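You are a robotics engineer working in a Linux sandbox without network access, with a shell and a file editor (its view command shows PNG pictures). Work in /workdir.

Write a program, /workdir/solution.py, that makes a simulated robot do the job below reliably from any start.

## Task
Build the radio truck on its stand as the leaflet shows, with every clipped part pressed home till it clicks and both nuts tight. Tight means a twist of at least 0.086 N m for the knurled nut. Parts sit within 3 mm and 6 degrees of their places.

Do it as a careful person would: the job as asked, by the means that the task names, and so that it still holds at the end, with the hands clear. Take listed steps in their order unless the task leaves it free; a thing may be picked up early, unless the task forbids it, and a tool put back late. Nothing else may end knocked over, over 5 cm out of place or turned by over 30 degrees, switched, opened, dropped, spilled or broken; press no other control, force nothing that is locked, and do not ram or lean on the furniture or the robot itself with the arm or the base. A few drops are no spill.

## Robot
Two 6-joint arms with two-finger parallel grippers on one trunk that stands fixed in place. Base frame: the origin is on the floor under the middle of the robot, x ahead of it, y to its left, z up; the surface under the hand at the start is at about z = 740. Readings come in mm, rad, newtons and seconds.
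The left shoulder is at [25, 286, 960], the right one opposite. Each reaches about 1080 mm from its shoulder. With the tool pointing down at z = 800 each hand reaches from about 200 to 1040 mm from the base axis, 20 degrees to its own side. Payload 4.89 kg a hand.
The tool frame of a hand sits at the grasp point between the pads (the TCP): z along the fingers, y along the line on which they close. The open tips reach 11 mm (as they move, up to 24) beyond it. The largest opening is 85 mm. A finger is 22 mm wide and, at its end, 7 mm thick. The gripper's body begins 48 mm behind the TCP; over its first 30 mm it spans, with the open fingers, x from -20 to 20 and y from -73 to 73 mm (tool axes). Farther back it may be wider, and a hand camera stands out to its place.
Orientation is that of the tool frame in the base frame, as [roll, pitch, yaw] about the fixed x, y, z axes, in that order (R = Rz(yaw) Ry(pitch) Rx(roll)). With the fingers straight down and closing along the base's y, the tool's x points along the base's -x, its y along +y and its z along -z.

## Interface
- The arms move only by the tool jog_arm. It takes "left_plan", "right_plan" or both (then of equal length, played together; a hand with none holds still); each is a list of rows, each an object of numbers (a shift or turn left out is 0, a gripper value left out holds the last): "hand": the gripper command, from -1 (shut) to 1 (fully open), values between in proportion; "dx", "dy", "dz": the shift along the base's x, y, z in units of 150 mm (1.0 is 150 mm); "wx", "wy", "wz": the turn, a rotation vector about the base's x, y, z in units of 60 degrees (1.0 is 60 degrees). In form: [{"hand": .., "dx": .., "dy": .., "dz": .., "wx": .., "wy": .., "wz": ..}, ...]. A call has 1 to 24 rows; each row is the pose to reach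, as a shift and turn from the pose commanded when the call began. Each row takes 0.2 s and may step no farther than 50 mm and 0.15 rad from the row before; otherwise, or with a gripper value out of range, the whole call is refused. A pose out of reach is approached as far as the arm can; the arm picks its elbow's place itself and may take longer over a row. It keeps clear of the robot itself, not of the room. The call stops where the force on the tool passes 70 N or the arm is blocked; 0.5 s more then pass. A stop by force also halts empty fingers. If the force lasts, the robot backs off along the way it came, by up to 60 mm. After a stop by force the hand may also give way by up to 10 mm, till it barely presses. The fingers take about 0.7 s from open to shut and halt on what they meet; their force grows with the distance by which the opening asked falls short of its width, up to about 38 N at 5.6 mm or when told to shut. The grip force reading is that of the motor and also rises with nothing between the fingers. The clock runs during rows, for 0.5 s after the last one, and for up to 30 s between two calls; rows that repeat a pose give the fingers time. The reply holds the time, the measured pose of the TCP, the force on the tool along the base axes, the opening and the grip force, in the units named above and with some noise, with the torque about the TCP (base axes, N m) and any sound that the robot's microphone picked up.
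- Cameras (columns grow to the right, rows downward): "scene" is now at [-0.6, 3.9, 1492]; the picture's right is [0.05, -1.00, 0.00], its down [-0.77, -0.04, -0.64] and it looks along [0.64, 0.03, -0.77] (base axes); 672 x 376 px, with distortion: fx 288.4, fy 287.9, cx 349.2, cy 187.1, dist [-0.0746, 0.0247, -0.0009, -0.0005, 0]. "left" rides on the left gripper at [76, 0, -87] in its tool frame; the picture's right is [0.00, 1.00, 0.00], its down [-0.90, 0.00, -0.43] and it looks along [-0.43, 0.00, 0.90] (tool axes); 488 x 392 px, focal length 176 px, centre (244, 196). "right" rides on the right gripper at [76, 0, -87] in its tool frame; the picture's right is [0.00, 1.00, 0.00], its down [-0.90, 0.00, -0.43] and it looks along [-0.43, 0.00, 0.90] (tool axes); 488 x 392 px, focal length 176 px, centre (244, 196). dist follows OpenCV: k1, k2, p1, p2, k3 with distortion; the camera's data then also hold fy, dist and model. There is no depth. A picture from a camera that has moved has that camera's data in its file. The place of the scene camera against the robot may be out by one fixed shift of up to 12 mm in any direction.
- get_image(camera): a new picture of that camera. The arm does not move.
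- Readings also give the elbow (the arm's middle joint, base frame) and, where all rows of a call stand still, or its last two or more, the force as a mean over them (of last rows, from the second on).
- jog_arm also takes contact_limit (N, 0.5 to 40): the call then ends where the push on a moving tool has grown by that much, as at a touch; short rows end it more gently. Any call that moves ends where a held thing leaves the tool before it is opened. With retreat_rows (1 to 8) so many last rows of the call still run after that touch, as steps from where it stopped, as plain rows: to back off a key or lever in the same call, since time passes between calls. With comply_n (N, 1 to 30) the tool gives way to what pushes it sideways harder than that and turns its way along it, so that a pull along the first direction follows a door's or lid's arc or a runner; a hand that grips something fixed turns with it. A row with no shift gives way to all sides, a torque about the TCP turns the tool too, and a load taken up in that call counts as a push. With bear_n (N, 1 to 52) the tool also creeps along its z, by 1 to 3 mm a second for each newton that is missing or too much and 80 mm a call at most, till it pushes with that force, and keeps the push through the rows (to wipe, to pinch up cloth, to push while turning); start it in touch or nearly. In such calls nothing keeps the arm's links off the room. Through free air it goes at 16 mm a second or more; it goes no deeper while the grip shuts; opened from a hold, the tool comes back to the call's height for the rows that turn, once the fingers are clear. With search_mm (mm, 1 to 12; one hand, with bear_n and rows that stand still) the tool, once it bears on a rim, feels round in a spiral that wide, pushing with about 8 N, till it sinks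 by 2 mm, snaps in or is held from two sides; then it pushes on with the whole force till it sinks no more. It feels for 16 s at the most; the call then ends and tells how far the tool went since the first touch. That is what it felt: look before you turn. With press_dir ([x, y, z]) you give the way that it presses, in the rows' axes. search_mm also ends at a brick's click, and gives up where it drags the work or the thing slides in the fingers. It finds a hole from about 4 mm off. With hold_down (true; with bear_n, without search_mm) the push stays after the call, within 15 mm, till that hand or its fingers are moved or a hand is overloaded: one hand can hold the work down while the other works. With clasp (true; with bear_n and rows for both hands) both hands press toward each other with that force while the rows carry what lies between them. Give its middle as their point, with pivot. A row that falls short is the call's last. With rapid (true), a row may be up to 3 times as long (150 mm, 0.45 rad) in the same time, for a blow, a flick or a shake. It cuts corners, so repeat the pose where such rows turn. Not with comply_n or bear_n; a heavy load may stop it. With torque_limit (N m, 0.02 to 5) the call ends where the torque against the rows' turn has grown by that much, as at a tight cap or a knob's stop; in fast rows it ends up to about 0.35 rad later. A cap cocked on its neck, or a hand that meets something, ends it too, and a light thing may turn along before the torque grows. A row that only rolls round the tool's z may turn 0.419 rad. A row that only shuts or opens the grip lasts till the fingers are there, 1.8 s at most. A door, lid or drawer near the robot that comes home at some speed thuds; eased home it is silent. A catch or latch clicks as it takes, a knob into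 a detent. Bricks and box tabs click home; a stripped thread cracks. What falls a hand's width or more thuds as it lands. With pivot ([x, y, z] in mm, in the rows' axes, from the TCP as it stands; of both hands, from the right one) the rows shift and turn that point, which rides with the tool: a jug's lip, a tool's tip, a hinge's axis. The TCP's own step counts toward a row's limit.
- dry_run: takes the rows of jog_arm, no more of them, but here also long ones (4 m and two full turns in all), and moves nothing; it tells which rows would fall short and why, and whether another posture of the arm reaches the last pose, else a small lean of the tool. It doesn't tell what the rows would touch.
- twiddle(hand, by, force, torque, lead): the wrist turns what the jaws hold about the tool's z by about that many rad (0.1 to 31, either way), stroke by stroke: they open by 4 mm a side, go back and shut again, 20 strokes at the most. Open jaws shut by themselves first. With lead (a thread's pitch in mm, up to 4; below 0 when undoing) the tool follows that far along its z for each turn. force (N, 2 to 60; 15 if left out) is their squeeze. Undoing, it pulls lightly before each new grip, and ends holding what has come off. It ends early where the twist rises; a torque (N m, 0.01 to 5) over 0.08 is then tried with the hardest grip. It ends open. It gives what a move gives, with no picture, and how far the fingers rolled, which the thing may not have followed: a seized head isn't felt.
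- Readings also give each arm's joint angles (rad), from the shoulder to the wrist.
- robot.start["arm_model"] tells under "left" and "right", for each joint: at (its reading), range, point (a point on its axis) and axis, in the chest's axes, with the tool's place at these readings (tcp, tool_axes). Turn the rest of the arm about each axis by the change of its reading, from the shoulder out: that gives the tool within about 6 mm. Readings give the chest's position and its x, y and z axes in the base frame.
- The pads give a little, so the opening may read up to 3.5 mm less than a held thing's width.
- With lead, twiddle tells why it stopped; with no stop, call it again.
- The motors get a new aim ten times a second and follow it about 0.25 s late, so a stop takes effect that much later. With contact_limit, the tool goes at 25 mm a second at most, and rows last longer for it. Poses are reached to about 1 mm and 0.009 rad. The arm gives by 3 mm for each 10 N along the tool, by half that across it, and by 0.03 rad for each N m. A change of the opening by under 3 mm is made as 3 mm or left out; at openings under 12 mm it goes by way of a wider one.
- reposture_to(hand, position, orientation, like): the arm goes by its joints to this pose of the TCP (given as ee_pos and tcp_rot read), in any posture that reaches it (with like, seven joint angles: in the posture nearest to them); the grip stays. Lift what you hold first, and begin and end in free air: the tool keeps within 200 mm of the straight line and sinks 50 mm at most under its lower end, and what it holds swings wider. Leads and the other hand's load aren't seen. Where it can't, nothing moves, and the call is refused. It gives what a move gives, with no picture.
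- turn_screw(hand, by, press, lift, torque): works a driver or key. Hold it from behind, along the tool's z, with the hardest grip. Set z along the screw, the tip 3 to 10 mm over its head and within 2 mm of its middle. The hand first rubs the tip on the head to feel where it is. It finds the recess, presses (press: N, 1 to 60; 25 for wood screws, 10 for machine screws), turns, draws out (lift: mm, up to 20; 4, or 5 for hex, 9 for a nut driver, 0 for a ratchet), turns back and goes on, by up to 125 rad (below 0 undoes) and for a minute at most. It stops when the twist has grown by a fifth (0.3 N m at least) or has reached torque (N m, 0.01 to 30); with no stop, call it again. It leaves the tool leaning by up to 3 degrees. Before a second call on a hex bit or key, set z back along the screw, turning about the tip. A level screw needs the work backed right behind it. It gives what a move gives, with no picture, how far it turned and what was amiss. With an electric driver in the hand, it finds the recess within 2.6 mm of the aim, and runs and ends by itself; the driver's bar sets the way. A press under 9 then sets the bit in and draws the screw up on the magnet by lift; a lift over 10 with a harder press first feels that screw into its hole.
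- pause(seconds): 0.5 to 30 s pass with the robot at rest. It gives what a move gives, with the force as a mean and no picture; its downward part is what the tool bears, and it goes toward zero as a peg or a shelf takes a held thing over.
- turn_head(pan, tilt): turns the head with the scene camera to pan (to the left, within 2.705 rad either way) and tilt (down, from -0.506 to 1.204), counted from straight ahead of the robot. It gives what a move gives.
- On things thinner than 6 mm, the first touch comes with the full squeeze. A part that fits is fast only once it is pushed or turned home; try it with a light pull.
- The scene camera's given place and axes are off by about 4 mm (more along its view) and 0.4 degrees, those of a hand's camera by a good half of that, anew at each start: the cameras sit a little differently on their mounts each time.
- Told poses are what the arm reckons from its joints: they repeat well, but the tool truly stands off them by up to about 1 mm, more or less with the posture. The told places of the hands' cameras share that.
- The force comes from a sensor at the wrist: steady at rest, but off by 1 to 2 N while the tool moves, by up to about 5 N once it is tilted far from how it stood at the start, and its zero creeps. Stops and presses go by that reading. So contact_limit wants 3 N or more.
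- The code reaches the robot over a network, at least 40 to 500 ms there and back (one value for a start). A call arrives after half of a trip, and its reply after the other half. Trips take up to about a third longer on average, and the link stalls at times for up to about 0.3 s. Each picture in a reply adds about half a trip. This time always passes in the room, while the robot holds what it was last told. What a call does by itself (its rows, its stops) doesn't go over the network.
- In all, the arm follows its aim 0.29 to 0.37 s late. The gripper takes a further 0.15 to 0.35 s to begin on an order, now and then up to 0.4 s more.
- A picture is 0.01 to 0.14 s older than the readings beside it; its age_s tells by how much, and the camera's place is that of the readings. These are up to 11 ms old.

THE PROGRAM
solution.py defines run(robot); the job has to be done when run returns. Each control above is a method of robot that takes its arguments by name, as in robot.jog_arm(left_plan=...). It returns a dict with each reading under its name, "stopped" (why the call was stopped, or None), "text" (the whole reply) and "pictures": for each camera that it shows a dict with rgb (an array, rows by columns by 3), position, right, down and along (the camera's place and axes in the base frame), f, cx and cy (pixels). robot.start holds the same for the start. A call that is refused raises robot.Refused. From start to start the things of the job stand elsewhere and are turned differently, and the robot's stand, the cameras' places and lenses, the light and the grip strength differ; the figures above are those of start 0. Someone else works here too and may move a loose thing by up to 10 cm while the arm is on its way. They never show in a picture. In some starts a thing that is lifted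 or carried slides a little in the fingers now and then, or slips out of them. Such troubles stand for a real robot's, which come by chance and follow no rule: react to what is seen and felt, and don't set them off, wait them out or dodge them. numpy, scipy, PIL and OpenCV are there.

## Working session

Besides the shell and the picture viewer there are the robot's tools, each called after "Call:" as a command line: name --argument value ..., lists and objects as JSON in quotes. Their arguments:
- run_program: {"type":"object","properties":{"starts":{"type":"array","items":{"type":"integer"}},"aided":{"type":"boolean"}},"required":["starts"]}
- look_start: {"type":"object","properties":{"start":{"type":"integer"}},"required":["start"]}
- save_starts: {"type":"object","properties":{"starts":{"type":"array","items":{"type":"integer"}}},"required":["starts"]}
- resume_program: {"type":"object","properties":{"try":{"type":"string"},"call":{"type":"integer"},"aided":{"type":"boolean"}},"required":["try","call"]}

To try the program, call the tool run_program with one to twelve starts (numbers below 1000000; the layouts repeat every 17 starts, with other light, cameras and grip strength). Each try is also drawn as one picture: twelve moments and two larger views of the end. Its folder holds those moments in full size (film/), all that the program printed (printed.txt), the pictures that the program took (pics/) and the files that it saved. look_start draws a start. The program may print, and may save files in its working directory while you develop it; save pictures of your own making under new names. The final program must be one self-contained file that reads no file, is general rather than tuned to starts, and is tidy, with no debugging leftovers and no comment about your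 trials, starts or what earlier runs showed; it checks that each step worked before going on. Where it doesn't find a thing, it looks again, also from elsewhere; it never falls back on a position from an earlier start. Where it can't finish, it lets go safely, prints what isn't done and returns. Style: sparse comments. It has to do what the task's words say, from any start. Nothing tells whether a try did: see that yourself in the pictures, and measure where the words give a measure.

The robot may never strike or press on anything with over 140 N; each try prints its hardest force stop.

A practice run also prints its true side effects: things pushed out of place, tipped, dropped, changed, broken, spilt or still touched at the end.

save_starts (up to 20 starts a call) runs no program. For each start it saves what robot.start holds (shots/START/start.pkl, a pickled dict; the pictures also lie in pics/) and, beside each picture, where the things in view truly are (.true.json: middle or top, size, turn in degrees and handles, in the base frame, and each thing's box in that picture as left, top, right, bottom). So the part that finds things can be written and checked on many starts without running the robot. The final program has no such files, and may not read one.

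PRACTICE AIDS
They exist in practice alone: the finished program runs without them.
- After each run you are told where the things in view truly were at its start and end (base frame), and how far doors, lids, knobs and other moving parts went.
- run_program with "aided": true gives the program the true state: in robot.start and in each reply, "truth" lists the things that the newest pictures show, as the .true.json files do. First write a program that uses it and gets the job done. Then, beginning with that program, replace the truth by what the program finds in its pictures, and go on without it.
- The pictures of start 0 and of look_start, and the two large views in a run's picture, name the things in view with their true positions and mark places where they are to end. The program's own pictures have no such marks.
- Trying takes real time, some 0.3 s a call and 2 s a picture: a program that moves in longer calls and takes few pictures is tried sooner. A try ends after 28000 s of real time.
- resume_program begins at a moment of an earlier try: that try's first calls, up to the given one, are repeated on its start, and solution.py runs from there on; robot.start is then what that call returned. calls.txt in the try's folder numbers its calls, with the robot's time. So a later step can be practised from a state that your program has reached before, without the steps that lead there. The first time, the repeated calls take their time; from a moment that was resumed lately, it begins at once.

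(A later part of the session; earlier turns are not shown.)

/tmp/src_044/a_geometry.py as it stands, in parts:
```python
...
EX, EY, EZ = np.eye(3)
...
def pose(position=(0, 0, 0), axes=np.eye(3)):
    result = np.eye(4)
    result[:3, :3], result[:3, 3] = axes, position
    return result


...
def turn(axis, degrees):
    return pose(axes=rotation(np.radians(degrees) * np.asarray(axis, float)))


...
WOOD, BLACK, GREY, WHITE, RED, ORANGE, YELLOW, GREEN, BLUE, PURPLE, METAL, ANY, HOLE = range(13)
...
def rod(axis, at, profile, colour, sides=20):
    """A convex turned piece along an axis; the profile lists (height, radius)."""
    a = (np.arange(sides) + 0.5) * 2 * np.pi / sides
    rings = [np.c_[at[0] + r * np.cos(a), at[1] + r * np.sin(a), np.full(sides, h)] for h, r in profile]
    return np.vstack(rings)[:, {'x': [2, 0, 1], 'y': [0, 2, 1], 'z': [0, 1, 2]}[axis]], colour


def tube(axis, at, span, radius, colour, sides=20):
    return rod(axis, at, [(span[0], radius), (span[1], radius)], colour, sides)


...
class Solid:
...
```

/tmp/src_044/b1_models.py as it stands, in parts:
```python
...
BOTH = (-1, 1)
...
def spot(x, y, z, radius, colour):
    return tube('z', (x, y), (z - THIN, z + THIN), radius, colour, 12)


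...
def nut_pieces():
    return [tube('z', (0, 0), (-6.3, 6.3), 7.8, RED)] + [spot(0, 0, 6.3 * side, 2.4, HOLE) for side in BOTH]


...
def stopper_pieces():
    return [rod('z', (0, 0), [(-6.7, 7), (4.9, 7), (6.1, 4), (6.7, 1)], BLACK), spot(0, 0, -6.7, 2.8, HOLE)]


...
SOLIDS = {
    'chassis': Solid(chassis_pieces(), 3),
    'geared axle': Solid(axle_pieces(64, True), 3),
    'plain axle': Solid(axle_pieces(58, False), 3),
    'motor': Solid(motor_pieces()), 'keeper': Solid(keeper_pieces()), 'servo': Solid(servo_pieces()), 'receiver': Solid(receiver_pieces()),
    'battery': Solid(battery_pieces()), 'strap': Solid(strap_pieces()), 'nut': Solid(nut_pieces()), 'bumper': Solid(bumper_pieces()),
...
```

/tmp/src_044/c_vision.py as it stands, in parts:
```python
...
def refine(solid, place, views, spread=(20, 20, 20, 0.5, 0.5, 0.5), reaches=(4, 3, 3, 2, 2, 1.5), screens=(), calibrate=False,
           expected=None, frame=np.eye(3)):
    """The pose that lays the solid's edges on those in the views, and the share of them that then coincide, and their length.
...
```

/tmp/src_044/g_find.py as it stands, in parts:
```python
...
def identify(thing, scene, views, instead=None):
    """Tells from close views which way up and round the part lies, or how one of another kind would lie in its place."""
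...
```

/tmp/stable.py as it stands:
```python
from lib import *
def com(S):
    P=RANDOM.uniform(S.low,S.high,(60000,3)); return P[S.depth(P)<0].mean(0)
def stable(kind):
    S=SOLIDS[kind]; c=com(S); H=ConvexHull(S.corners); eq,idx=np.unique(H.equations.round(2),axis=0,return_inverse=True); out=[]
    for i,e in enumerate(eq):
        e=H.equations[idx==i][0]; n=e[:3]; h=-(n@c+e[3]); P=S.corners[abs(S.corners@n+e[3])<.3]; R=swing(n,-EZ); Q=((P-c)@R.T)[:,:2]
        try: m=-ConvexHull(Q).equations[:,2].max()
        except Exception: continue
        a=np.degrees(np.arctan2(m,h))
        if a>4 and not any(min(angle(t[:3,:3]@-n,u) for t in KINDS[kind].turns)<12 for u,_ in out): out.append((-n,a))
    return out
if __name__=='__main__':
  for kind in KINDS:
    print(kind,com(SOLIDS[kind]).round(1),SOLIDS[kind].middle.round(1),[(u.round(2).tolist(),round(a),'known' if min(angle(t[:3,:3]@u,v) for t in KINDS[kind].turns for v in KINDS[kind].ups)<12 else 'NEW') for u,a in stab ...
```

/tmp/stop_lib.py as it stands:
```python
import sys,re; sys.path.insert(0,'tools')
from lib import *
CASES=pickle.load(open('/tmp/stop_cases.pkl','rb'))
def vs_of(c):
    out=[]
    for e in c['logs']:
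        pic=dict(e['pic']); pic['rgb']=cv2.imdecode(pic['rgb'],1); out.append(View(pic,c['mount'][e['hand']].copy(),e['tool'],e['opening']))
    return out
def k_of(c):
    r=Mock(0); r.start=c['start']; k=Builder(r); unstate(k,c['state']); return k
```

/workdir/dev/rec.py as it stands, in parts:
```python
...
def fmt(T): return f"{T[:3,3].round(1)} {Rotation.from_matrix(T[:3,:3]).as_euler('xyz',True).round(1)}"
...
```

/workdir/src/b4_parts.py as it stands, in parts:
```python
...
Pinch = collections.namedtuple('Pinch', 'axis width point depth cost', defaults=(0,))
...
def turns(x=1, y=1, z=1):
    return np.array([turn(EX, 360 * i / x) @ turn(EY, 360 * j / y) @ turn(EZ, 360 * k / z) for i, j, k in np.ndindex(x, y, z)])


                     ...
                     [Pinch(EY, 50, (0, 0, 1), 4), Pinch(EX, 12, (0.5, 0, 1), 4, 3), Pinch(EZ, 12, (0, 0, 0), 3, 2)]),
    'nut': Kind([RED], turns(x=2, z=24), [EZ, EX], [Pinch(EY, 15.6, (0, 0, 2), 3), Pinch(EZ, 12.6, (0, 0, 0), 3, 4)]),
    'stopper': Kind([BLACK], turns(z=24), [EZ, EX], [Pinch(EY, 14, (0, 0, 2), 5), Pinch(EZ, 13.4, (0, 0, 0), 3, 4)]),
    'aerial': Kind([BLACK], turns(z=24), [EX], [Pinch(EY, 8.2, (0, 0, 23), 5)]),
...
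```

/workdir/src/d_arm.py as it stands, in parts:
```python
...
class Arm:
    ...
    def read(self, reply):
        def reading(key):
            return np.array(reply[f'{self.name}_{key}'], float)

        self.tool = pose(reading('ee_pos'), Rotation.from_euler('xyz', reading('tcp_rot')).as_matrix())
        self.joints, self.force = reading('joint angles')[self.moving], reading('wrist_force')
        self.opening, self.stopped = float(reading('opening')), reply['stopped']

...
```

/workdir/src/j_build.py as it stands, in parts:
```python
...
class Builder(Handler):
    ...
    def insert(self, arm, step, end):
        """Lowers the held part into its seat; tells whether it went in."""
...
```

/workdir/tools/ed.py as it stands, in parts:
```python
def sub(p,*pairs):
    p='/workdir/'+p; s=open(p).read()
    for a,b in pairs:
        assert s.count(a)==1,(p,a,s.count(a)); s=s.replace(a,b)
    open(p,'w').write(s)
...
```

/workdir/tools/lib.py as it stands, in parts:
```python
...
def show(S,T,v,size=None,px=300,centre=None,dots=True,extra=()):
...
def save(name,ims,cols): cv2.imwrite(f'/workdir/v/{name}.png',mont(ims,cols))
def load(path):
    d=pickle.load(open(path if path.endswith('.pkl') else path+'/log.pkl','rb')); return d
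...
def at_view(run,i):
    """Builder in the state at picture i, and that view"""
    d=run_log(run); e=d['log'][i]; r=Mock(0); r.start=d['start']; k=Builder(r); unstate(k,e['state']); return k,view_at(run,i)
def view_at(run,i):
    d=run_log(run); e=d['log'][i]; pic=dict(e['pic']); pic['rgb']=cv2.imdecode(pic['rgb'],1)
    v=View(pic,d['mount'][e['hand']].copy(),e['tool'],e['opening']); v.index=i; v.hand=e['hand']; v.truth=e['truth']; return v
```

```bash
cd /workdir; cat > /tmp/stop_test2.py <<'E'
exec(open('/tmp/stop_lib.py').read())
LY={41,89,145,161,163,166,168,177,179}
V={'A':[(-6.7,6.6),(4.5,6.6),(5.7,3.6),(6.3,1)],'B':[(-6.3,6.6),(4.5,6.6),(5.7,3.6),(6.3,1)]}
name=sys.argv[1]; prof=V[name]
SOLIDS['stopper']=Solid([rod('z',(0,0),prof,BLACK),spot(0,0,prof[0][0],2.8,HOLE)])
bad=0;tot=0;S=[]
for n,c in enumerate(CASES):
    if c['kind']!='stopper' or 48<=n<=59 or not (c['s']<.72 or n%6==0): continue
    vs=vs_of(c); k=k_of(c); t=min((t for t in k.scene.loose if t.kind=='stopper'),key=lambda t:np.linalg.norm(t.middle-c['T'][:3,3]))
    for rep in range(2):
        f=identify(t,k.scene,vs); up_=f.place[2,2]>.9; tot+=1; S.append((f.support,f.match))
        if up_==(n in LY) or f.place[2,2]<-.5: bad+=1; print(n,'WRONG',fmt(f.place),round(f.support,2))
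        elif n in LY and rep==0: print(n,'axis',f.place[:3,2].round(1),'was',c['T'][:3,2].round(1),round(f.support,2))
print(name,bad,tot,np.percentile(S,[0,10,50],axis=0).T)
E
(tools/py /tmp/stop_test2.py A > /tmp/sa.txt 2>&1 &) ; tools/py /tmp/stop_test2.py B; sleep 3; cat /tmp/sa.txt
tools/py - <<'E'
exec(open('/tmp/stop_lib.py').read())
ims=[]
for n,c in enumerate(CASES):
    if c['kind']=='nut' and (c['s']<0.68 or abs(c['T'][2,2])<0.9):
        row=[show(SOLIDS['nut'],c['T'],v,size=30,px=80,dots=False) for v in vs_of(c)]
        row+= [np.zeros_like(row[0])]*(3-len(row))
        im=np.hstack(row); cv2.putText(im,f"{n} {'UP' if abs(c['T'][2,2])>.9 else 'ly'} {c['s']}",(2,12),0,.45,(255,0,0),1); ims.append(np.pad(im,((2,2),(6,6),(0,0))))
print(len(ims)); save('stop',ims,5)
E
```

```text
41 axis [-1. -0.  0.] was [-1. -0. -0.] 0.62
145 axis [ 0.2 -1.   0. ] was [ 0.2 -1.   0. ] 0.76
161 axis [-0.8 -0.6  0. ] was [-0.8 -0.5 -0. ] 0.64
163 axis [-0.9 -0.3  0. ] was [-0.9 -0.3 -0. ] 0.75
166 axis [-0.9 -0.4  0. ] was [-0.9 -0.4 -0. ] 0.67
168 axis [-0.6 -0.8  0. ] was [-0.6 -0.8 -0. ] 0.67
177 axis [ 0.5 -0.9  0. ] was [ 0.5 -0.9  0. ] 0.71
179 axis [-1.  -0.2  0. ] was [-1.  -0.2 -0. ] 0.68
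B 0 78 [[0.6 0.7 0.8]
 [0.4 0.5 0.5]]
41 axis [-1. -0.  0.] was [-1. -0. -0.] 0.64
145 axis [ 0.2 -1.   0. ] was [ 0.2 -1.   0. ] 0.77
161 axis [-0.8 -0.6  0. ] was [-0.8 -0.5 -0. ] 0.66
163 axis [-0.9 -0.4  0. ] was [-0.9 -0.3 -0. ] 0.76
166 axis [-0.9 -0.4 -0. ] was [-0.9 -0.4 -0. ] 0.67
168 axis [-0.6 -0.8  0. ] was [-0.6 -0.8 -0. ] 0.69
177 axis [ 0.5 -0.9  0. ] was [ 0.5 -0.9  0. ] 0.73
179 axis [-1.  -0.2 -0. ] was [-1.  -0.2 -0. ] 0.69
A 0 78 [[0.6 0.7 0.8]
 [0.4 0.4 0.5]]
36
```

View /workdir/v/stop.png

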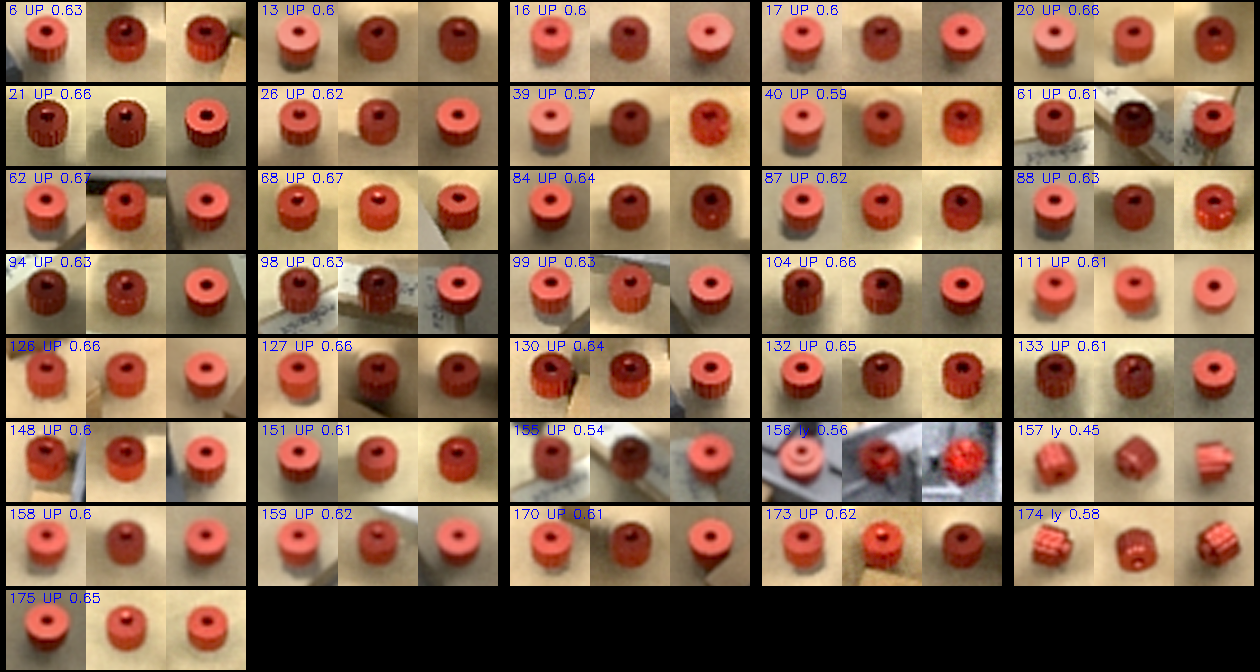

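```bash
cd /workdir; tools/py - <<'E'
exec(open('/tmp/stop_lib.py').read())
ims=[]
for n in (156,157,174):
    c=CASES[n]; print(c['run'],c['idx'],fmt(c['T']))
    vs=vs_of(c)+[view_at(c['run'],c['idx'][-1]+1)]
    ims+=[show(SOLIDS['nut'],c['T'],v,size=30,px=240,dots=False) for v in vs]
    k,v=at_view(c['run'],c['idx'][-1]+2); a=[a for a in k.arms if a.load][0]
    ims.append(show(SOLIDS['nut'],v.tool@a.load.held,v,size=30,px=240,dots=False))
save('stop',ims,5)
E
grep -h "rolled" runs/046_*/notes.txt; grep -h "examine nut" runs/0[0-4]*/notes.txt | awk '{print}' | grep -v "\[-\?0\. -\?0\. " | cut -c1-120 | head -30
```

```text
046_start305 [90, 91, 92] [651.4  93.1 785.9] [ -35.7  -64.6 -113.9]
046_start305 [178, 179, 180] [ 666.4 -296.5  760.9] [-90.   83.9  90.9]
046_start310 [204, 205, 206] [624.8 -77.3 762.2] [ 90.  -84.5 -45.3]
[839] > twiddle {'by': 2.6, 'force': 15, 'torque': 0.125, 'lead': 0.05}  | fingers rolled: 2.601 strokes: 2
[843] > twiddle {'by': 2.6, 'force': 15, 'torque': 0.125, 'lead': 0.05}  | fingers rolled: 2.601 strokes: 2
[847] > twiddle {'by': 2.6, 'force': 15, 'torque': 0.125, 'lead': 0.05}  | fingers rolled: 2.601 strokes: 2
[851] > twiddle {'by': 2.6, 'force': 15, 'torque': 0.125, 'lead': 0.05}  | fingers rolled: 2.601 strokes: 2
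[855] > twiddle {'by': 2.6, 'force': 15, 'torque': 0.125, 'lead': 0.05}  | fingers rolled: 2.601 strokes: 2
[859] > twiddle {'by': 2.6, 'force': 15, 'torque': 0.125, 'lead': 0.05}  | fingers rolled: 2.601 strokes: 2
[863] > twiddle {'by': 2.6, 'force': 15, 'torque': 0.125, 'lead': 0.05}  | fingers rolled: 2.601 strokes: 2
[867] > twiddle {'by': 2.6, 'force': 15, 'torque': 0.125, 'lead': 0.05}  | fingers rolled: 2.601 strokes: 2
[871] > twiddle {'by': 2.6, 'force': 15, 'torque': 0.125, 'lead': 0.05}  | fingers rolled: 2.601 strokes: 2
[875] > twiddle {'by': 2.6, 'force': 15, 'torque': 0.125, 'lead': 0.05}  | fingers rolled: 2.601 strokes: 2
[879] > twiddle {'by': 2.6, 'force': 15, 'torque': 0.125, 'lead': 0.05}  | fingers rolled: 2.601 strokes: 2
[883] > twiddle {'by': 2.6, 'force': 15, 'torque': 0.125, 'lead': 0.05}  | fingers rolled: 2.601 strokes: 2
[887] > twiddle {'by': 2.6, 'force': 15, 'torque': 0.125, 'lead': 0.05}  | fingers rolled: 2.601 strokes: 2
[891] > twiddle {'by': 2.6, 'force': 15, 'torque': 0.125, 'lead': 0.05}  | fingers rolled: 2.601 strokes: 2
[895] > twiddle {'by': 2.6, 'force': 15, 'torque': 0.125, 'lead': 0.05} the twist at the wrist rose to the torque asked for | fingers rolled: 1.274 strokes: 3
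[899] > twiddle {'by': 2.6, 'force': 15, 'torque': 0.125, 'lead': 0.05} the twist at the wrist rose to the torque asked for | fingers rolled: 0.017 strokes: 2
[900] rolled 37.7
[934] > twiddle {'by': 2.6, 'force': 15, 'torque': 0.125, 'lead': 0.05}  | fingers rolled: 2.601 strokes: 2
[938] > twiddle {'by': 2.6, 'force': 15, 'torque': 0.125, 'lead': 0.05}  | fingers rolled: 2.601 strokes: 2
[942] > twiddle {'by': 2.6, 'force': 15, 'torque': 0.125, 'lead': 0.05}  | fingers rolled: 2.601 strokes: 2
[946] > twiddle {'by': 2.6, 'force': 15, 'torque': 0.125, 'lead': 0.05}  | fingers rolled: 2.601 strokes: 2
[950] > twiddle {'by': 2.6, 'force': 15, 'torque': 0.125, 'lead': 0.05}  | fingers rolled: 2.601 strokes: 2
[954] > twiddle {'by': 2.6, 'force': 15, 'torque': 0.125, 'lead': 0.05}  | fingers rolled: 2.601 strokes: 2
[958] > twiddle {'by': 2.6, 'force': 15, 'torque': 0.125, 'lead': 0.05}  | fingers rolled: 2.601 strokes: 2
[962] > twiddle {'by': 2.6, 'force': 15, 'torque': 0.125, 'lead': 0.05}  | fingers rolled: 2.601 strokes: 2
[966] > twiddle {'by': 2.6, 'force': 15, 'torque': 0.125, 'lead': 0.05}  | fingers rolled: 2.601 strokes: 2
[970] > twiddle {'by': 2.6, 'force': 15, 'torque': 0.125, 'lead': 0.05}  | fingers rolled: 2.601 strokes: 2
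[974] > twiddle {'by': 2.6, 'force': 15, 'torque': 0.125, 'lead': 0.05}  | fingers rolled: 2.601 strokes: 2
[978] > twiddle {'by': 2.6, 'force': 15, 'torque': 0.125, 'lead': 0.05}  | fingers rolled: 2.601 strokes: 2
[982] > twiddle {'by': 2.6, 'force': 15, 'torque': 0.125, 'lead': 0.05}  | fingers rolled: 2.601 strokes: 2
[986] > twiddle {'by': 2.6, 'force': 15, 'torque': 0.125, 'lead': 0.05}  | fingers rolled: 2.601 strokes: 2
[990] > twiddle {'by': 2.6, 'force': 15, 'torque': 0.125, 'lead': 0.05} the twist at the wrist rose to the torque asked for | fingers rolled: 1.414 strokes: 3
[994] > twiddle {'by': 2.6, 'force': 15, 'torque': 0.125, 'lead': 0.05} the twist at the wrist rose to the torque asked for | fingers rolled: 0.017 strokes: 2
[995] rolled 37.8
[905] > twiddle {'by': 2.6, 'force': 15, 'torque': 0.125, 'lead': 0.05}  | fingers rolled: 2.601 strokes: 2
[909] > twiddle {'by': 2.6, 'force': 15, 'torque': 0.125, 'lead': 0.05}  | fingers rolled: 2.601 strokes: 2
[913] > twiddle {'by': 2.6, 'force': 15, 'torque': 0.125, 'lead': 0.05}  | fingers rolled: 2.601 strokes: 2
[917] > twiddle {'by': 2.6, 'force': 15, 'torque': 0.125, 'lead': 0.05}  | fingers rolled: 2.601 strokes: 2
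[921] > twiddle {'by': 2.6, 'force': 15, 'torque': 0.125, 'lead': 0.05}  | fingers rolled: 2.601 strokes: 2
[925] > twiddle {'by': 2.6, 'force': 15, 'torque': 0.125, 'lead': 0.05}  | fingers rolled: 2.601 strokes: 2
[929] > twiddle {'by': 2.6, 'force': 15, 'torque': 0.125, 'lead': 0.05}  | fingers rolled: 2.601 strokes: 2
[933] > twiddle {'by': 2.6, 'force': 15, 'torque': 0.125, 'lead': 0.05}  | fingers rolled: 2.601 strokes: 2
[937] > twiddle {'by': 2.6, 'force': 15, 'torque': 0.125, 'lead': 0.05}  | fingers rolled: 2.601 strokes: 2
[941] > twiddle {'by': 2.6, 'force': 15, 'torque': 0.125, 'lead': 0.05}  | fingers rolled: 2.601 strokes: 2
[945] > twiddle {'by': 2.6, 'force': 15, 'torque': 0.125, 'lead': 0.05}  | fingers rolled: 2.601 strokes: 2
[949] > twiddle {'by': 2.6, 'force': 15, 'torque': 0.125, 'lead': 0.05}  | fingers rolled: 2.601 strokes: 2
[953] > twiddle {'by': 2.6, 'force': 15, 'torque': 0.125, 'lead': 0.05}  | fingers rolled: 2.601 strokes: 2
[957] > twiddle {'by': 2.6, 'force': 15, 'torque': 0.125, 'lead': 0.05}  | fingers rolled: 2.601 strokes: 2
[961] > twiddle {'by': 2.6, 'force': 15, 'torque': 0.125, 'lead': 0.05} the twist at the wrist rose to the torque asked for | fingers rolled: 1.728 strokes: 3
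[965] > twiddle {'by': 2.6, 'force': 15, 'torque': 0.125, 'lead': 0.05} the twist at the wrist rose to the torque asked for | fingers rolled: 0.0 strokes: 2
[966] rolled 38.1
[1000] > twiddle {'by': 2.6, 'force': 15, 'torque': 0.125, 'lead': 0.05}  | fingers rolled: 2.601 strokes: 2
[1004] > twiddle {'by': 2.6, 'force': 15, 'torque': 0.125, 'lead': 0.05}  | fingers rolled: 2.601 strokes: 2
[1008] > twiddle {'by': 2.6, 'force': 15, 'torque': 0.125, 'lead': 0.05}  | fingers rolled: 2.601 strokes: 2
[1012] > twiddle {'by': 2.6, 'force': 15, 'torque': 0.125, 'lead': 0.05}  | fingers rolled: 2.601 strokes: 2
[1016] > twiddle {'by': 2.6, 'force': 15, 'torque': 0.125, 'lead': 0.05}  | fingers rolled: 2.601 strokes: 2
[1020] > twiddle {'by': 2.6, 'force': 15, 'torque': 0.125, 'lead': 0.05}  | fingers rolled: 2.601 strokes: 2
[1024] > twiddle {'by': 2.6, 'force': 15, 'torque': 0.125, 'lead': 0.05}  | fingers rolled: 2.601 strokes: 2
[1028] > twiddle {'by': 2.6, 'force': 15, 'torque': 0.125, 'lead': 0.05}  | fingers rolled: 2.601 strokes: 2
[1032] > twiddle {'by': 2.6, 'force': 15, 'torque': 0.125, 'lead': 0.05}  | fingers rolled: 2.601 strokes: 2
[1036] > twiddle {'by': 2.6, 'force': 15, 'torque': 0.125, 'lead': 0.05}  | fingers rolled: 2.601 strokes: 2
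[1040] > twiddle {'by': 2.6, 'force': 15, 'torque': 0.125, 'lead': 0.05}  | fingers rolled: 2.601 strokes: 2
[1044] > twiddle {'by': 2.6, 'force': 15, 'torque': 0.125, 'lead': 0.05}  | fingers rolled: 2.601 strokes: 2
[1048] > twiddle {'by': 2.6, 'force': 15, 'torque': 0.125, 'lead': 0.05}  | fingers rolled: 2.601 strokes: 2
[1052] > twiddle {'by': 2.6, 'force': 15, 'torque': 0.125, 'lead': 0.05}  | fingers rolled: 2.601 strokes: 2
[1056] > twiddle {'by': 2.6, 'force': 15, 'torque': 0.125, 'lead': 0.05} the twist at the wrist rose to the torque asked for | fingers rolled: 1.728 strokes: 3
[1060] > twiddle {'by': 2.6, 'force': 15, 'torque': 0.125, 'lead': 0.05} the twist at the wrist rose to the torque asked for | fingers rolled: 0.0 strokes: 2
[1061] rolled 38.1
[929] > twiddle {'by': 2.6, 'force': 15, 'torque': 0.125, 'lead': 0.05}  | fingers rolled: 2.601 strokes: 2
[933] > twiddle {'by': 2.6, 'force': 15, 'torque': 0.125, 'lead': 0.05}  | fingers rolled: 2.601 strokes: 2
[937] > twiddle {'by': 2.6, 'force': 15, 'torque': 0.125, 'lead': 0.05}  | fingers rolled: 2.601 strokes: 2
[941] > twiddle {'by': 2.6, 'force': 15, 'torque': 0.125, 'lead': 0.05}  | fingers rolled: 2.601 strokes: 2
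[945] > twiddle {'by': 2.6, 'force': 15, 'torque': 0.125, 'lead': 0.05}  | fingers rolled: 2.601 strokes: 2
[949] > twiddle {'by': 2.6, 'force': 15, 'torque': 0.125, 'lead': 0.05}  | fingers rolled: 2.601 strokes: 2
[953] > twiddle {'by': 2.6, 'force': 15, 'torque': 0.125, 'lead': 0.05}  | fingers rolled: 2.601 strokes: 2
[957] > twiddle {'by': 2.6, 'force': 15, 'torque': 0.125, 'lead': 0.05}  | fingers rolled: 2.601 strokes: 2
[961] > twiddle {'by': 2.6, 'force': 15, 'torque': 0.125, 'lead': 0.05}  | fingers rolled: 2.601 strokes: 2
[965] > twiddle {'by': 2.6, 'force': 15, 'torque': 0.125, 'lead': 0.05}  | fingers rolled: 2.601 strokes: 2
[969] > twiddle {'by': 2.6, 'force': 15, 'torque': 0.125, 'lead': 0.05}  | fingers rolled: 2.601 strokes: 2
[973] > twiddle {'by': 2.6, 'force': 15, 'torque': 0.125, 'lead': 0.05}  | fingers rolled: 2.601 strokes: 2
[977] > twiddle {'by': 2.6, 'force': 15, 'torque': 0.125, 'lead': 0.05}  | fingers rolled: 2.601 strokes: 2
[981] > twiddle {'by': 2.6, 'force': 15, 'torque': 0.125, 'lead': 0.05}  | fingers rolled: 2.601 strokes: 2
[985] > twiddle {'by': 2.6, 'force': 15, 'torque': 0.125, 'lead': 0.05} the twist at the wrist rose to the torque asked for | fingers rolled: 1.379 strokes: 3
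[989] > twiddle {'by': 2.6, 'force': 15, 'torque': 0.125, 'lead': 0.05} the twist at the wrist rose to the torque asked for | fingers rolled: 0.0 strokes: 2
[990] rolled 37.8
[1047] > twiddle {'by': 2.6, 'force': 15, 'torque': 0.125, 'lead': 0.05}  | fingers rolled: 2.601 strokes: 2
[1051] > twiddle {'by': 2.6, 'force': 15, 'torque': 0.125, 'lead': 0.05}  | fingers rolled: 2.601 strokes: 2
[1055] > twiddle {'by': 2.6, 'force': 15, 'torque': 0.125, 'lead': 0.05}  | fingers rolled: 2.601 strokes: 2
[1059] > twiddle {'by': 2.6, 'force': 15, 'torque': 0.125, 'lead': 0.05}  | fingers rolled: 2.601 strokes: 2
[1063] > twiddle {'by': 2.6, 'force': 15, 'torque': 0.125, 'lead': 0.05}  | fingers rolled: 2.601 strokes: 2
[1067] > twiddle {'by': 2.6, 'force': 15, 'torque': 0.125, 'lead': 0.05}  | fingers rolled: 2.601 strokes: 2
[1071] > twiddle {'by': 2.6, 'force': 15, 'torque': 0.125, 'lead': 0.05}  | fingers rolled: 2.601 strokes: 2
[1075] > twiddle {'by': 2.6, 'force': 15, 'torque': 0.125, 'lead': 0.05}  | fingers rolled: 2.601 strokes: 2
[1079] > twiddle {'by': 2.6, 'force': 15, 'torque': 0.125, 'lead': 0.05}  | fingers rolled: 2.601 strokes: 2
[1083] > twiddle {'by': 2.6, 'force': 15, 'torque': 0.125, 'lead': 0.05}  | fingers rolled: 2.601 strokes: 2
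[1087] > twiddle {'by': 2.6, 'force': 15, 'torque': 0.125, 'lead': 0.05}  | fingers rolled: 2.601 strokes: 2
[1091] > twiddle {'by': 2.6, 'force': 15, 'torque': 0.125, 'lead': 0.05}  | fingers rolled: 2.601 strokes: 2
[1095] > twiddle {'by': 2.6, 'force': 15, 'torque': 0.125, 'lead': 0.05}  | fingers rolled: 2.601 strokes: 2
[1099] > twiddle {'by': 2.6, 'force': 15, 'torque': 0.125, 'lead': 0.05}  | fingers rolled: 2.601 strokes: 2
[1103] > twiddle {'by': 2.6, 'force': 15, 'torque': 0.125, 'lead': 0.05} the twist at the wrist rose to the torque asked for | fingers rolled: 1.379 strokes: 3
[1107] > twiddle {'by': 2.6, 'force': 15, 'torque': 0.125, 'lead': 0.05} the twist at the wrist rose to the torque asked for | fingers rolled: 0.209 strokes: 2
[1108] rolled 38.0
[825] > twiddle {'by': 2.6, 'force': 15, 'torque': 0.125, 'lead': 0.05}  | fingers rolled: 2.601 strokes: 2
[829] > twiddle {'by': 2.6, 'force': 15, 'torque': 0.125, 'lead': 0.05}  | fingers rolled: 2.601 strokes: 2
[833] > twiddle {'by': 2.6, 'force': 15, 'torque': 0.125, 'lead': 0.05}  | fingers rolled: 2.601 strokes: 2
[837] > twiddle {'by': 2.6, 'force': 15, 'torque': 0.125, 'lead': 0.05}  | fingers rolled: 2.601 strokes: 2
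[841] > twiddle {'by': 2.6, 'force': 15, 'torque': 0.125, 'lead': 0.05}  | fingers rolled: 2.601 strokes: 2
[845] > twiddle {'by': 2.6, 'force': 15, 'torque': 0.125, 'lead': 0.05}  | fingers rolled: 2.601 strokes: 2
[849] > twiddle {'by': 2.6, 'force': 15, 'torque': 0.125, 'lead': 0.05}  | fingers rolled: 2.601 strokes: 2
[853] > twiddle {'by': 2.6, 'force': 15, 'torque': 0.125, 'lead': 0.05}  | fingers rolled: 2.601 strokes: 2
[857] > twiddle {'by': 2.6, 'force': 15, 'torque': 0.125, 'lead': 0.05}  | fingers rolled: 2.601 strokes: 2
[861] > twiddle {'by': 2.6, 'force': 15, 'torque': 0.125, 'lead': 0.05}  | fingers rolled: 2.601 strokes: 2
[865] > twiddle {'by': 2.6, 'force': 15, 'torque': 0.125, 'lead': 0.05}  | fingers rolled: 2.601 strokes: 2
[869] > twiddle {'by': 2.6, 'force': 15, 'torque': 0.125, 'lead': 0.05}  | fingers rolled: 2.601 strokes: 2
[873] > twiddle {'by': 2.6, 'force': 15, 'torque': 0.125, 'lead': 0.05}  | fingers rolled: 2.601 strokes: 2
[877] > twiddle {'by': 2.6, 'force': 15, 'torque': 0.125, 'lead': 0.05}  | fingers rolled: 2.601 strokes: 2
[881] > twiddle {'by': 2.6, 'force': 15, 'torque': 0.125, 'lead': 0.05} the twist at the wrist rose to the torque asked for | fingers rolled: 1.414 strokes: 3
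[885] > twiddle {'by': 2.6, 'force': 15, 'torque': 0.125, 'lead': 0.05} the twist at the wrist rose to the torque asked for | fingers rolled: 0.017 strokes: 2
[886] rolled 37.8
[921] > twiddle {'by': 2.6, 'force': 15, 'torque': 0.125, 'lead': 0.05}  | fingers rolled: 2.601 strokes: 2
[925] > twiddle {'by': 2.6, 'force': 15, 'torque': 0.125, 'lead': 0.05}  | fingers rolled: 2.601 strokes: 2
[929] > twiddle {'by': 2.6, 'force': 15, 'torque': 0.125, 'lead': 0.05}  | fingers rolled: 2.601 strokes: 2
[933] > twiddle {'by': 2.6, 'force': 15, 'torque': 0.125, 'lead': 0.05}  | fingers rolled: 2.601 strokes: 2
[937] > twiddle {'by': 2.6, 'force': 15, 'torque': 0.125, 'lead': 0.05}  | fingers rolled: 2.601 strokes: 2
[941] > twiddle {'by': 2.6, 'force': 15, 'torque': 0.125, 'lead': 0.05}  | fingers rolled: 2.601 strokes: 2
[945] > twiddle {'by': 2.6, 'force': 15, 'torque': 0.125, 'lead': 0.05}  | fingers rolled: 2.601 strokes: 2
[949] > twiddle {'by': 2.6, 'force': 15, 'torque': 0.125, 'lead': 0.05}  | fingers rolled: 2.601 strokes: 2
[953] > twiddle {'by': 2.6, 'force': 15, 'torque': 0.125, 'lead': 0.05}  | fingers rolled: 2.601 strokes: 2
[957] > twiddle {'by': 2.6, 'force': 15, 'torque': 0.125, 'lead': 0.05}  | fingers rolled: 2.601 strokes: 2
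[961] > twiddle {'by': 2.6, 'force': 15, 'torque': 0.125, 'lead': 0.05}  | fingers rolled: 2.601 strokes: 2
[965] > twiddle {'by': 2.6, 'force': 15, 'torque': 0.125, 'lead': 0.05}  | fingers rolled: 2.601 strokes: 2
[969] > twiddle {'by': 2.6, 'force': 15, 'torque': 0.125, 'lead': 0.05}  | fingers rolled: 2.601 strokes: 2
[973] > twiddle {'by': 2.6, 'force': 15, 'torque': 0.125, 'lead': 0.05}  | fingers rolled: 2.601 strokes: 2
[977] > twiddle {'by': 2.6, 'force': 15, 'torque': 0.125, 'lead': 0.05} the twist at the wrist rose to the torque asked for | fingers rolled: 1.414 strokes: 3
[981] > twiddle {'by': 2.6, 'force': 15, 'torque': 0.125, 'lead': 0.05} the twist at the wrist rose to the torque asked for | fingers rolled: 0.017 strokes: 2
[982] rolled 37.8
[416] examine nut [113, 114, 115] [32.9 -0.9 30.5] [17.7 -86.3 -133.9] s0.54 m0.39 moved 3.0
[443] examine nut [117, 118, 119] [30.8 -1.8 30.6] [-82.1 60.3 -116.3] s0.48 m0.34 moved 3.1
[471] examine nut [121, 122, 123] [31.9 0.2 28.3] [89.9 -6.7 -107.4] s0.45 m0.21 moved 0.7
[540] examine nut [154, 155, 156] [33.4 -0.2 30.8] [21. -20.8 -55.5] s0.49 m0.19 moved 14.9
[481] examine nut [144, 145, 146] [32.8 -1.1 29.3] [12.2 -78.7 -161.8] s0.48 m0.38 moved 2.1
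[558] examine nut [178, 179, 180] [-33.5 -27.1 36.8] [-20.9 -60.3 -69. ] s0.52 m0.19 moved 33.2
[573] examine nut [182, 183, 184] [-33.7 -24.1 44. ] [-56.7 -35.8 112.9] s0.54 m0.41 moved 7.7
[582] examine nut [186, 187, 188] [-37.4 -21.2 46.3] [61.4 10.1 55.8] s0.40 m0.09 moved 5.3
[649] examine nut [218, 219, 220] [44.3 -24.1 39.2] [53.9 -36.1 31.5] s0.52 m0.53 moved 5.9
[661] examine nut [222, 223, 224] [42.5 -18.7 35.6] [-12.4 -0.9 7.5] s0.69 m0.53 moved 6.7
[676] examine nut [226, 227, 228] [43.1 -19. 35.6] [84.9 5.7 14.1] s0.56 m0.44 moved 0.7
[690] examine nut [230, 231, 232] [37.3 -24.1 35.8] [-18.6 -19.8 152. ] s0.56 m0.32 moved 7.7
[703] examine nut [234, 235, 236] [36.8 -15.4 38.7] [14.6 9.6 135. ] s0.56 m0.36 moved 9.1
[718] examine nut [238, 239, 240] [34.7 -9.4 35.7] [-29.3 -63.8 -131.2] s0.49 m0.43 moved 7.1
[724] examine nut [241, 242, 243] [32.2 -9.9 35.3] [-12.5 -11.6 -81.7] s0.56 m0.30 moved 2.6
[739] examine nut [245, 246, 247] [33.1 -9.4 34.2] [9.9 -0.6 176.7] s0.66 m0.45 moved 1.5
[754] examine nut [249, 250, 251] [33.7 -9.4 33.8] [8. 2.1 176.6] s0.73 m0.42 moved 0.7
[769] examine nut [253, 254, 255] [34. -9.3 33.9] [9. 1.8 175.3] s0.62 m0.38 moved 0.3
[784] examine nut [257, 258, 259] [34.9 -9.4 34.9] [76.5 6.2 82. ] s0.55 m0.51 moved 1.3
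[799] examine nut [261, 262, 263] [33.5 -11.6 34.3] [89.4 13.7 -57.3] s0.48 m0.42 moved 2.6
[812] examine nut [265, 266, 267] [33.4 -10.8 34.9] [86.5 -5.3 -83.2] s0.49 m0.47 moved 0.9
[818] examine nut [268, 269, 270] [33.7 -11.4 34.8] [-89.2 -69.6 103.4] s0.48 m0.41 moved 0.6
[833] examine nut [272, 273, 274] [29.9 -12.1 34.6] [20.8 9.8 60.7] s0.50 m0.43 moved 3.9
[848] examine nut [276, 277, 278] [31.4 -12.1 33.7] [5. 1.7 166.6] s0.64 m0.40 moved 1.8
[863] examine nut [280, 281, 282] [31.1 -12.5 33.8] [9.6 4.5 158.3] s0.67 m0.47 moved 0.5
[878] examine nut [284, 285, 286] [31.8 -11.7 33.8] [7.5 3.3 177. ] s0.73 m0.41 moved 1.0
[893] examine nut [288, 289, 290] [31.9 -11.1 34. ] [-5.9 1.6 28.4] s0.70 m0.41 moved 0.6
[908] examine nut [292, 293, 294] [31.8 -11.9 33.1] [10.2 0.7 -178.2] s0.66 m0.38 moved 1.2
[608] examine nut [120, 121, 122] [16.2 -235.9 -33.2] [90. -82.6 158.5] s0.10 m-0.99 moved 2.2
[571] examine nut [110, 111, 112] [-88.6 142.3 -19.1] [90. -84.1 112.2] s0.08 m-0.99 moved 6.0
```

View /workdir/v/stop.png

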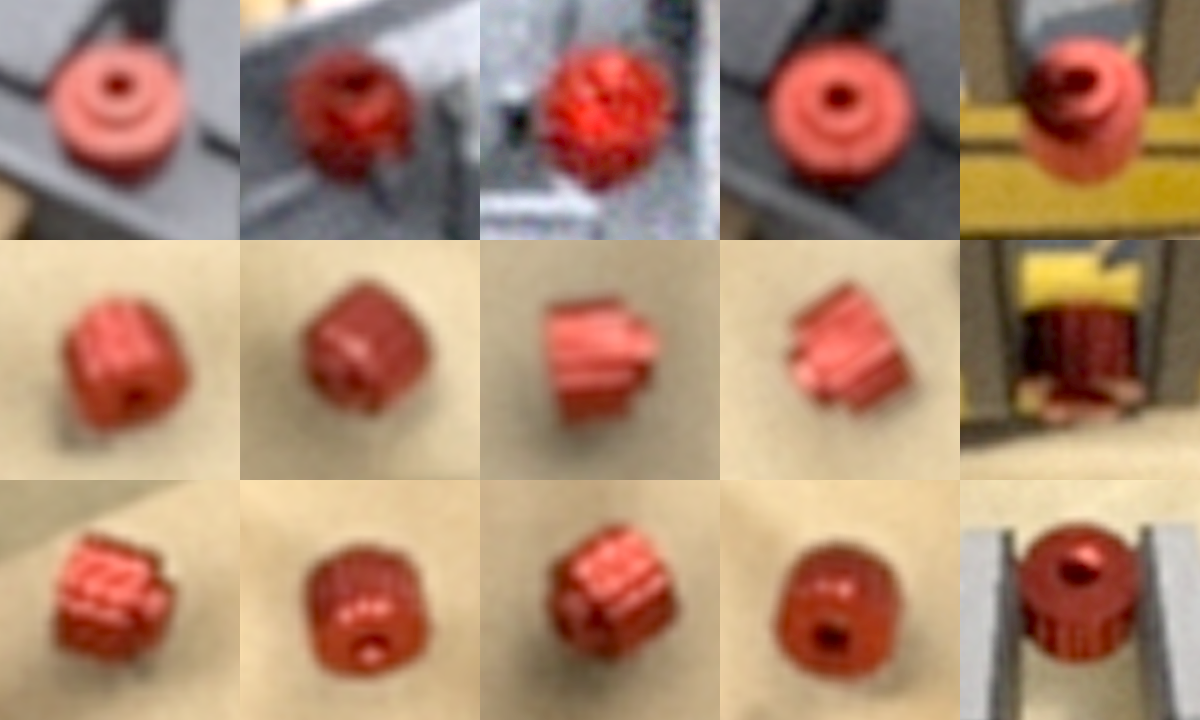

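```bash
cd /workdir; grep -n "def tube" -A8 src/a_geometry.py src/b1_models.py | head -30; grep -n "def rod" -A8 src/a_geometry.py src/b1_models.py | head -14; cat > /tmp/nut_fit.py <<'E'
exec(open('/tmp/stop_lib.py').read())
use=[n for n,c in enumerate(CASES) if c['kind']=='nut' and abs(c['T'][2,2])>.9][::4]
VS={n:vs_of(CASES[n]) for n in use+[156,157,174]}
def model(R,top,mid,r,low=-6.3): return Solid([tube('z',(0,0),(mid,top),R,RED),tube('z',(0,0),(low,mid),r,RED),spot(0,0,top,2.4,HOLE),spot(0,0,low,2.4,HOLE)])
def score(S):
    a=[refine(S,pose(CASES[n]['T'][:3,3]),VS[n],(4,4,.4,.002,.002,.3)).support for n in use]
    b=[max(refine(S,CASES[n]['T']@turn(EX,f),VS[n],(4,4,1,.1,.1,.3)).support for f in (0,180)) for n in (157,174)]
    return np.mean(a),b
for p in [(7.8,6.3,-6.2,7.7),(7.8,6.3,-3.3,4.5),(7.6,6.3,-3.3,4.5),(7.4,6.3,-3.3,4.5),(7.6,6.3,-2.6,4.5),(7.6,6.3,-4,4.5),(7.6,5.8,-3.3,4.5),(7.6,6.8,-3.3,4.5),(7.6,6.3,-3.3,4),(7.6,6.3,-3.3,5)]:
    a,b=score(model(*p)); print(p,round(a,3),np.round(b,2).tolist())
E
tools/py /tmp/nut_fit.py
```

```text
src/a_geometry.py:97:def tube(axis, at, span, radius, colour, sides=20):
src/a_geometry.py-98-    return rod(axis, at, [(span[0], radius), (span[1], radius)], colour, sides)
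src/a_geometry.py-99-
src/a_geometry.py-100-
src/a_geometry.py-101-def slab(half_x, half_y, radius, z, colour):
src/a_geometry.py-102-    a = np.radians(np.linspace(0, 90, 5))
src/a_geometry.py-103-    corner = np.c_[half_x - radius + radius * np.cos(a), half_y - radius + radius * np.sin(a)]
src/a_geometry.py-104-    return np.array([(sx * x, sy * y, h) for x, y in corner for sx in (-1, 1) for sy in (-1, 1) for h in z]), colour
src/a_geometry.py-105-
src/a_geometry.py:90:def rod(axis, at, profile, colour, sides=20):
src/a_geometry.py-91-    """A convex turned piece along an axis; the profile lists (height, radius)."""
src/a_geometry.py-92-    a = (np.arange(sides) + 0.5) * 2 * np.pi / sides
src/a_geometry.py-93-    rings = [np.c_[at[0] + r * np.cos(a), at[1] + r * np.sin(a), np.full(sides, h)] for h, r in profile]
src/a_geometry.py-94-    return np.vstack(rings)[:, {'x': [2, 0, 1], 'y': [0, 2, 1], 'z': [0, 1, 2]}[axis]], colour
src/a_geometry.py-95-
src/a_geometry.py-96-
src/a_geometry.py-97-def tube(axis, at, span, radius, colour, sides=20):
src/a_geometry.py-98-    return rod(axis, at, [(span[0], radius), (span[1], radius)], colour, sides)
(7.8, 6.3, -6.2, 7.7) 0.516 [0.6, 0.67]
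(7.8, 6.3, -3.3, 4.5) 0.823 [0.62, 0.67]
(7.6, 6.3, -3.3, 4.5) 0.852 [0.65, 0.71]
(7.4, 6.3, -3.3, 4.5) 0.848 [0.69, 0.72]
(7.6, 6.3, -2.6, 4.5) 0.859 [0.65, 0.73]
(7.6, 6.3, -4, 4.5) 0.818 [0.63, 0.66]
(7.6, 5.8, -3.3, 4.5) 0.846 [0.69, 0.73]
(7.6, 6.8, -3.3, 4.5) 0.834 [0.61, 0.66]
(7.6, 6.3, -3.3, 4) 0.852 [0.66, 0.71]
(7.6, 6.3, -3.3, 5) 0.852 [0.63, 0.67]
```

```bash
cd /workdir; cp -r src /tmp/src_046; tools/py - <<'E'
import sys; sys.path.insert(0,'tools')
from ed import *
sub('src/b1_models.py',
 ("return [tube('z', (0, 0), (-6.3, 6.3), 7.8, RED)] + [spot(0, 0, 6.3 * side, 2.4, HOLE) for side in BOTH]",
  "return [tube('z', (0, 0), (-2.8, 6.1), 7.6, RED), tube('z', (0, 0), (-6.3, -2.8), 4.3, RED)] + [spot(0, 0, z, 2.4, HOLE) for z in (-6.3, 6.1)]"),
 ("[(-6.7, 7), (4.9, 7), (6.1, 4), (6.7, 1)]","[(-6.7, 6.6), (4.5, 6.6), (5.7, 3.6), (6.3, 1)]"))
sub('src/b4_parts.py',
 ("turns(x=2, z=24), [EZ, EX], [Pinch(EY, 15.6, (0, 0, 2), 3), Pinch(EZ, 12.6, (0, 0, 0), 3, 4)]","turns(z=24), [EZ, EX, -EZ], [Pinch(EY, 15.4, (0, 0, 2), 3), Pinch(EZ, 12.4, (0, 0, 0), 3, 4)]"),
 ("[Pinch(EY, 14, (0, 0, 2), 5), Pinch(EZ, 13.4, (0, 0, 0), 3, 4)]","[Pinch(EY, 13.4, (0, 0, 2), 5), Pinch(EZ, 12.8, (0, 0, -0.2), 3, 4)]"))
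E
cat > /tmp/nut_test.py <<'E'
exec(open('/tmp/stop_lib.py').read())
bad=0;tot=0;S=[]
for n,c in enumerate(CASES):
    if c['kind']!='nut' or n%2!=int(sys.argv[1]): continue
    vs=vs_of(c); k=k_of(c); t=min((t for t in k.scene.loose if t.kind=='nut'),key=lambda t:np.linalg.norm(t.middle-c['T'][:3,3]))
    odd=n in (156,157,174)
    for rep in range(4 if odd else 1):
        if t.place[2,2]<0 or rep%2: t.place=t.place@turn(EX,180)
        f=identify(t,k.scene,vs); tot+=1; S.append((f.support,f.match))
        if odd or f.place[2,2]<.99: print(n,f.place[:3,2].round(2),fmt(f.place),round(f.support,2),round(f.match,2))
print(tot,np.percentile(S,[0,10,50],axis=0).T.round(2).tolist())
E
(tools/py /tmp/nut_test.py 0 > /tmp/sa.txt 2>&1 &) ; tools/py /tmp/nut_test.py 1; sleep 6; cat /tmp/sa.txt; sed -n 1,40p /tmp/fall.py
```

```text
157 [ 1.  0. -0.] [ 666.4 -296.1  760.9] [-90.   10.6 -89.7] 0.65 0.9
157 [ 1. -0. -0.] [ 666.4 -296.1  760.9] [ 90.  -80.   89.9] 0.65 0.9
157 [ 1. -0. -0.] [ 666.4 -296.2  760.9] [-90.  -48.1 -90.2] 0.66 0.91
157 [ 1.  0. -0.] [ 666.4 -296.1  760.9] [ 90.  -82.5  90.2] 0.65 0.9
38 [[0.65, 0.66, 0.84], [0.76, 0.85, 0.9]]
import sys; sys.path.insert(0,'/tmp')
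from stable import *
def world(run,step):
    st=load(f'/workdir/runs/{run}/cp_{step}.pkl'); r=Mock(0); r.start=st['start']; k=Builder(r); unstate(k,st); return k
def job(a):
    kind,up,seed=a; rng=np.random.default_rng(seed)
    si=[i for i,s in enumerate(STEPS) if s.kind==kind][-1]; step=STEPS[si]
    k=world(f'044_start{200+rng.integers(12)}',si); sc=k.scene; t=[t for t in sc.loose if t.kind==kind][0]; t.examined=True; t.turns=KINDS[kind].turns
    while True:
        xy=rng.uniform((-450,-270),(430,160)); T=sc.room@shift(*xy)@turn(EZ,rng.uniform(0,360))@pose(axes=swing(up,EZ))@pose(-t.solid.middle)
        C=apply(T,t.solid.corners); f=sc.floor(C)
        if np.ptp(f)>1: continue
        t.place=shift(z=f[0]-C[:,2].min())@T
        if not sc.over_truck(t.middle) and clearance(t.solid,shift(z=2)@t.place,sc.obstacles(t))>1: break
    out=f'{kind} {up.round(1)} seed {seed} at {xy.round()} x{sc.truck[0,3]:.0f}:'; t0=time.time(); ok=False
    for i in range(7):
        if plan_move(k.arms,sc,t,seatings(step,sc),SEAT_ASLANT if step.kind=='aerial' else SEAT): ok=True; break
        p=plan_put_down(k.arms,sc,t)
        if not p: break
        S=stables[kind]; e=p.end; ups=[tt[:3,:3]@u for u,_ in S for tt in KINDS[kind].turns]; u=max(ups,key=lambda u:u@e[2,:3])
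        m=apply(e,t.solid.middle); e=pose(m)@pose(axes=swing(e[:3,:3]@u,EZ))@pose(-m)@e
        t.place=shift(z=sc.floor(m)-apply(e,t.solid.corners)[:,2].min())@e; t.moves+=1; out+=f' >{angle(p.end[:3,2],EZ):.0f}:{angle(t.place[:3,2],EZ):.0f}(w{p.grasp.width:.0f} c{p.cost:.0f})'
    return (kind,tuple(up.round(1).tolist())),ok,out+f' {time.time()-t0:.0f}s'
stables={k:stable(k) for k in KINDS}
if __name__=='__main__':
    import multiprocessing as mp
    N=int(sys.argv[1]); jobs=[(k,u,s+100*j) for k in (sys.argv[2:] or KINDS) for j,(u,a) in enumerate(stables[k]) if a>6.5 for s in range(N)]
    res=collections.defaultdict(list)
    with mp.Pool(2) as p:
        for key,ok,out in p.imap(job,jobs):
            res[key].append((ok,out))
            if len(res[key])==N: print(key,sum(o for o,_ in res[key]),'/',N,'|',' ; '.join(o.split('seed')[1] for ok,o in sorted(res[key])[:3 if not all(o for o,_ in res[key]) else 1]),flush=True)
```

```bash
cd /workdir; cat /tmp/sa.txt; timeout 280 tools/py /tmp/fall.py 6 nut stopper | cut -c1-330
```

```text
('nut', (1.0, -0.0, -0.0)) 6 / 6 |  0 at [-213. -252.] x584: >12:5(w15 c11) 7s
('nut', (0.7, -0.0, 0.7)) 6 / 6 |  100 at [  75. -146.] x733: 4s
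('nut', (0.1, 0.0, 1.0)) 6 / 6 |  200 at [ 134. -257.] x733: 1s
('nut', (0.0, 0.0, -1.0)) 6 / 6 |  300 at [  43. -107.] x733: >106:90(w15 c11) >13:5(w15 c10) 21s
('stopper', (1.0, -0.0, -0.0)) 6 / 6 |  0 at [-213. -252.] x584: >23:2(w13 c11) 7s
('stopper', (0.2, -0.0, -1.0)) 6 / 6 |  100 at [  75. -146.] x733: >110:90(w13 c43) >23:2(w13 c10) 14s
('stopper', (0.0, 0.0, 1.0)) 6 / 6 |  200 at [ 134. -257.] x733: 3s
('stopper', (0.0, -0.0, -1.0)) 6 / 6 |  300 at [  43. -107.] x733: >108:90(w13 c18) >22:2(w13 c10) 16s
```

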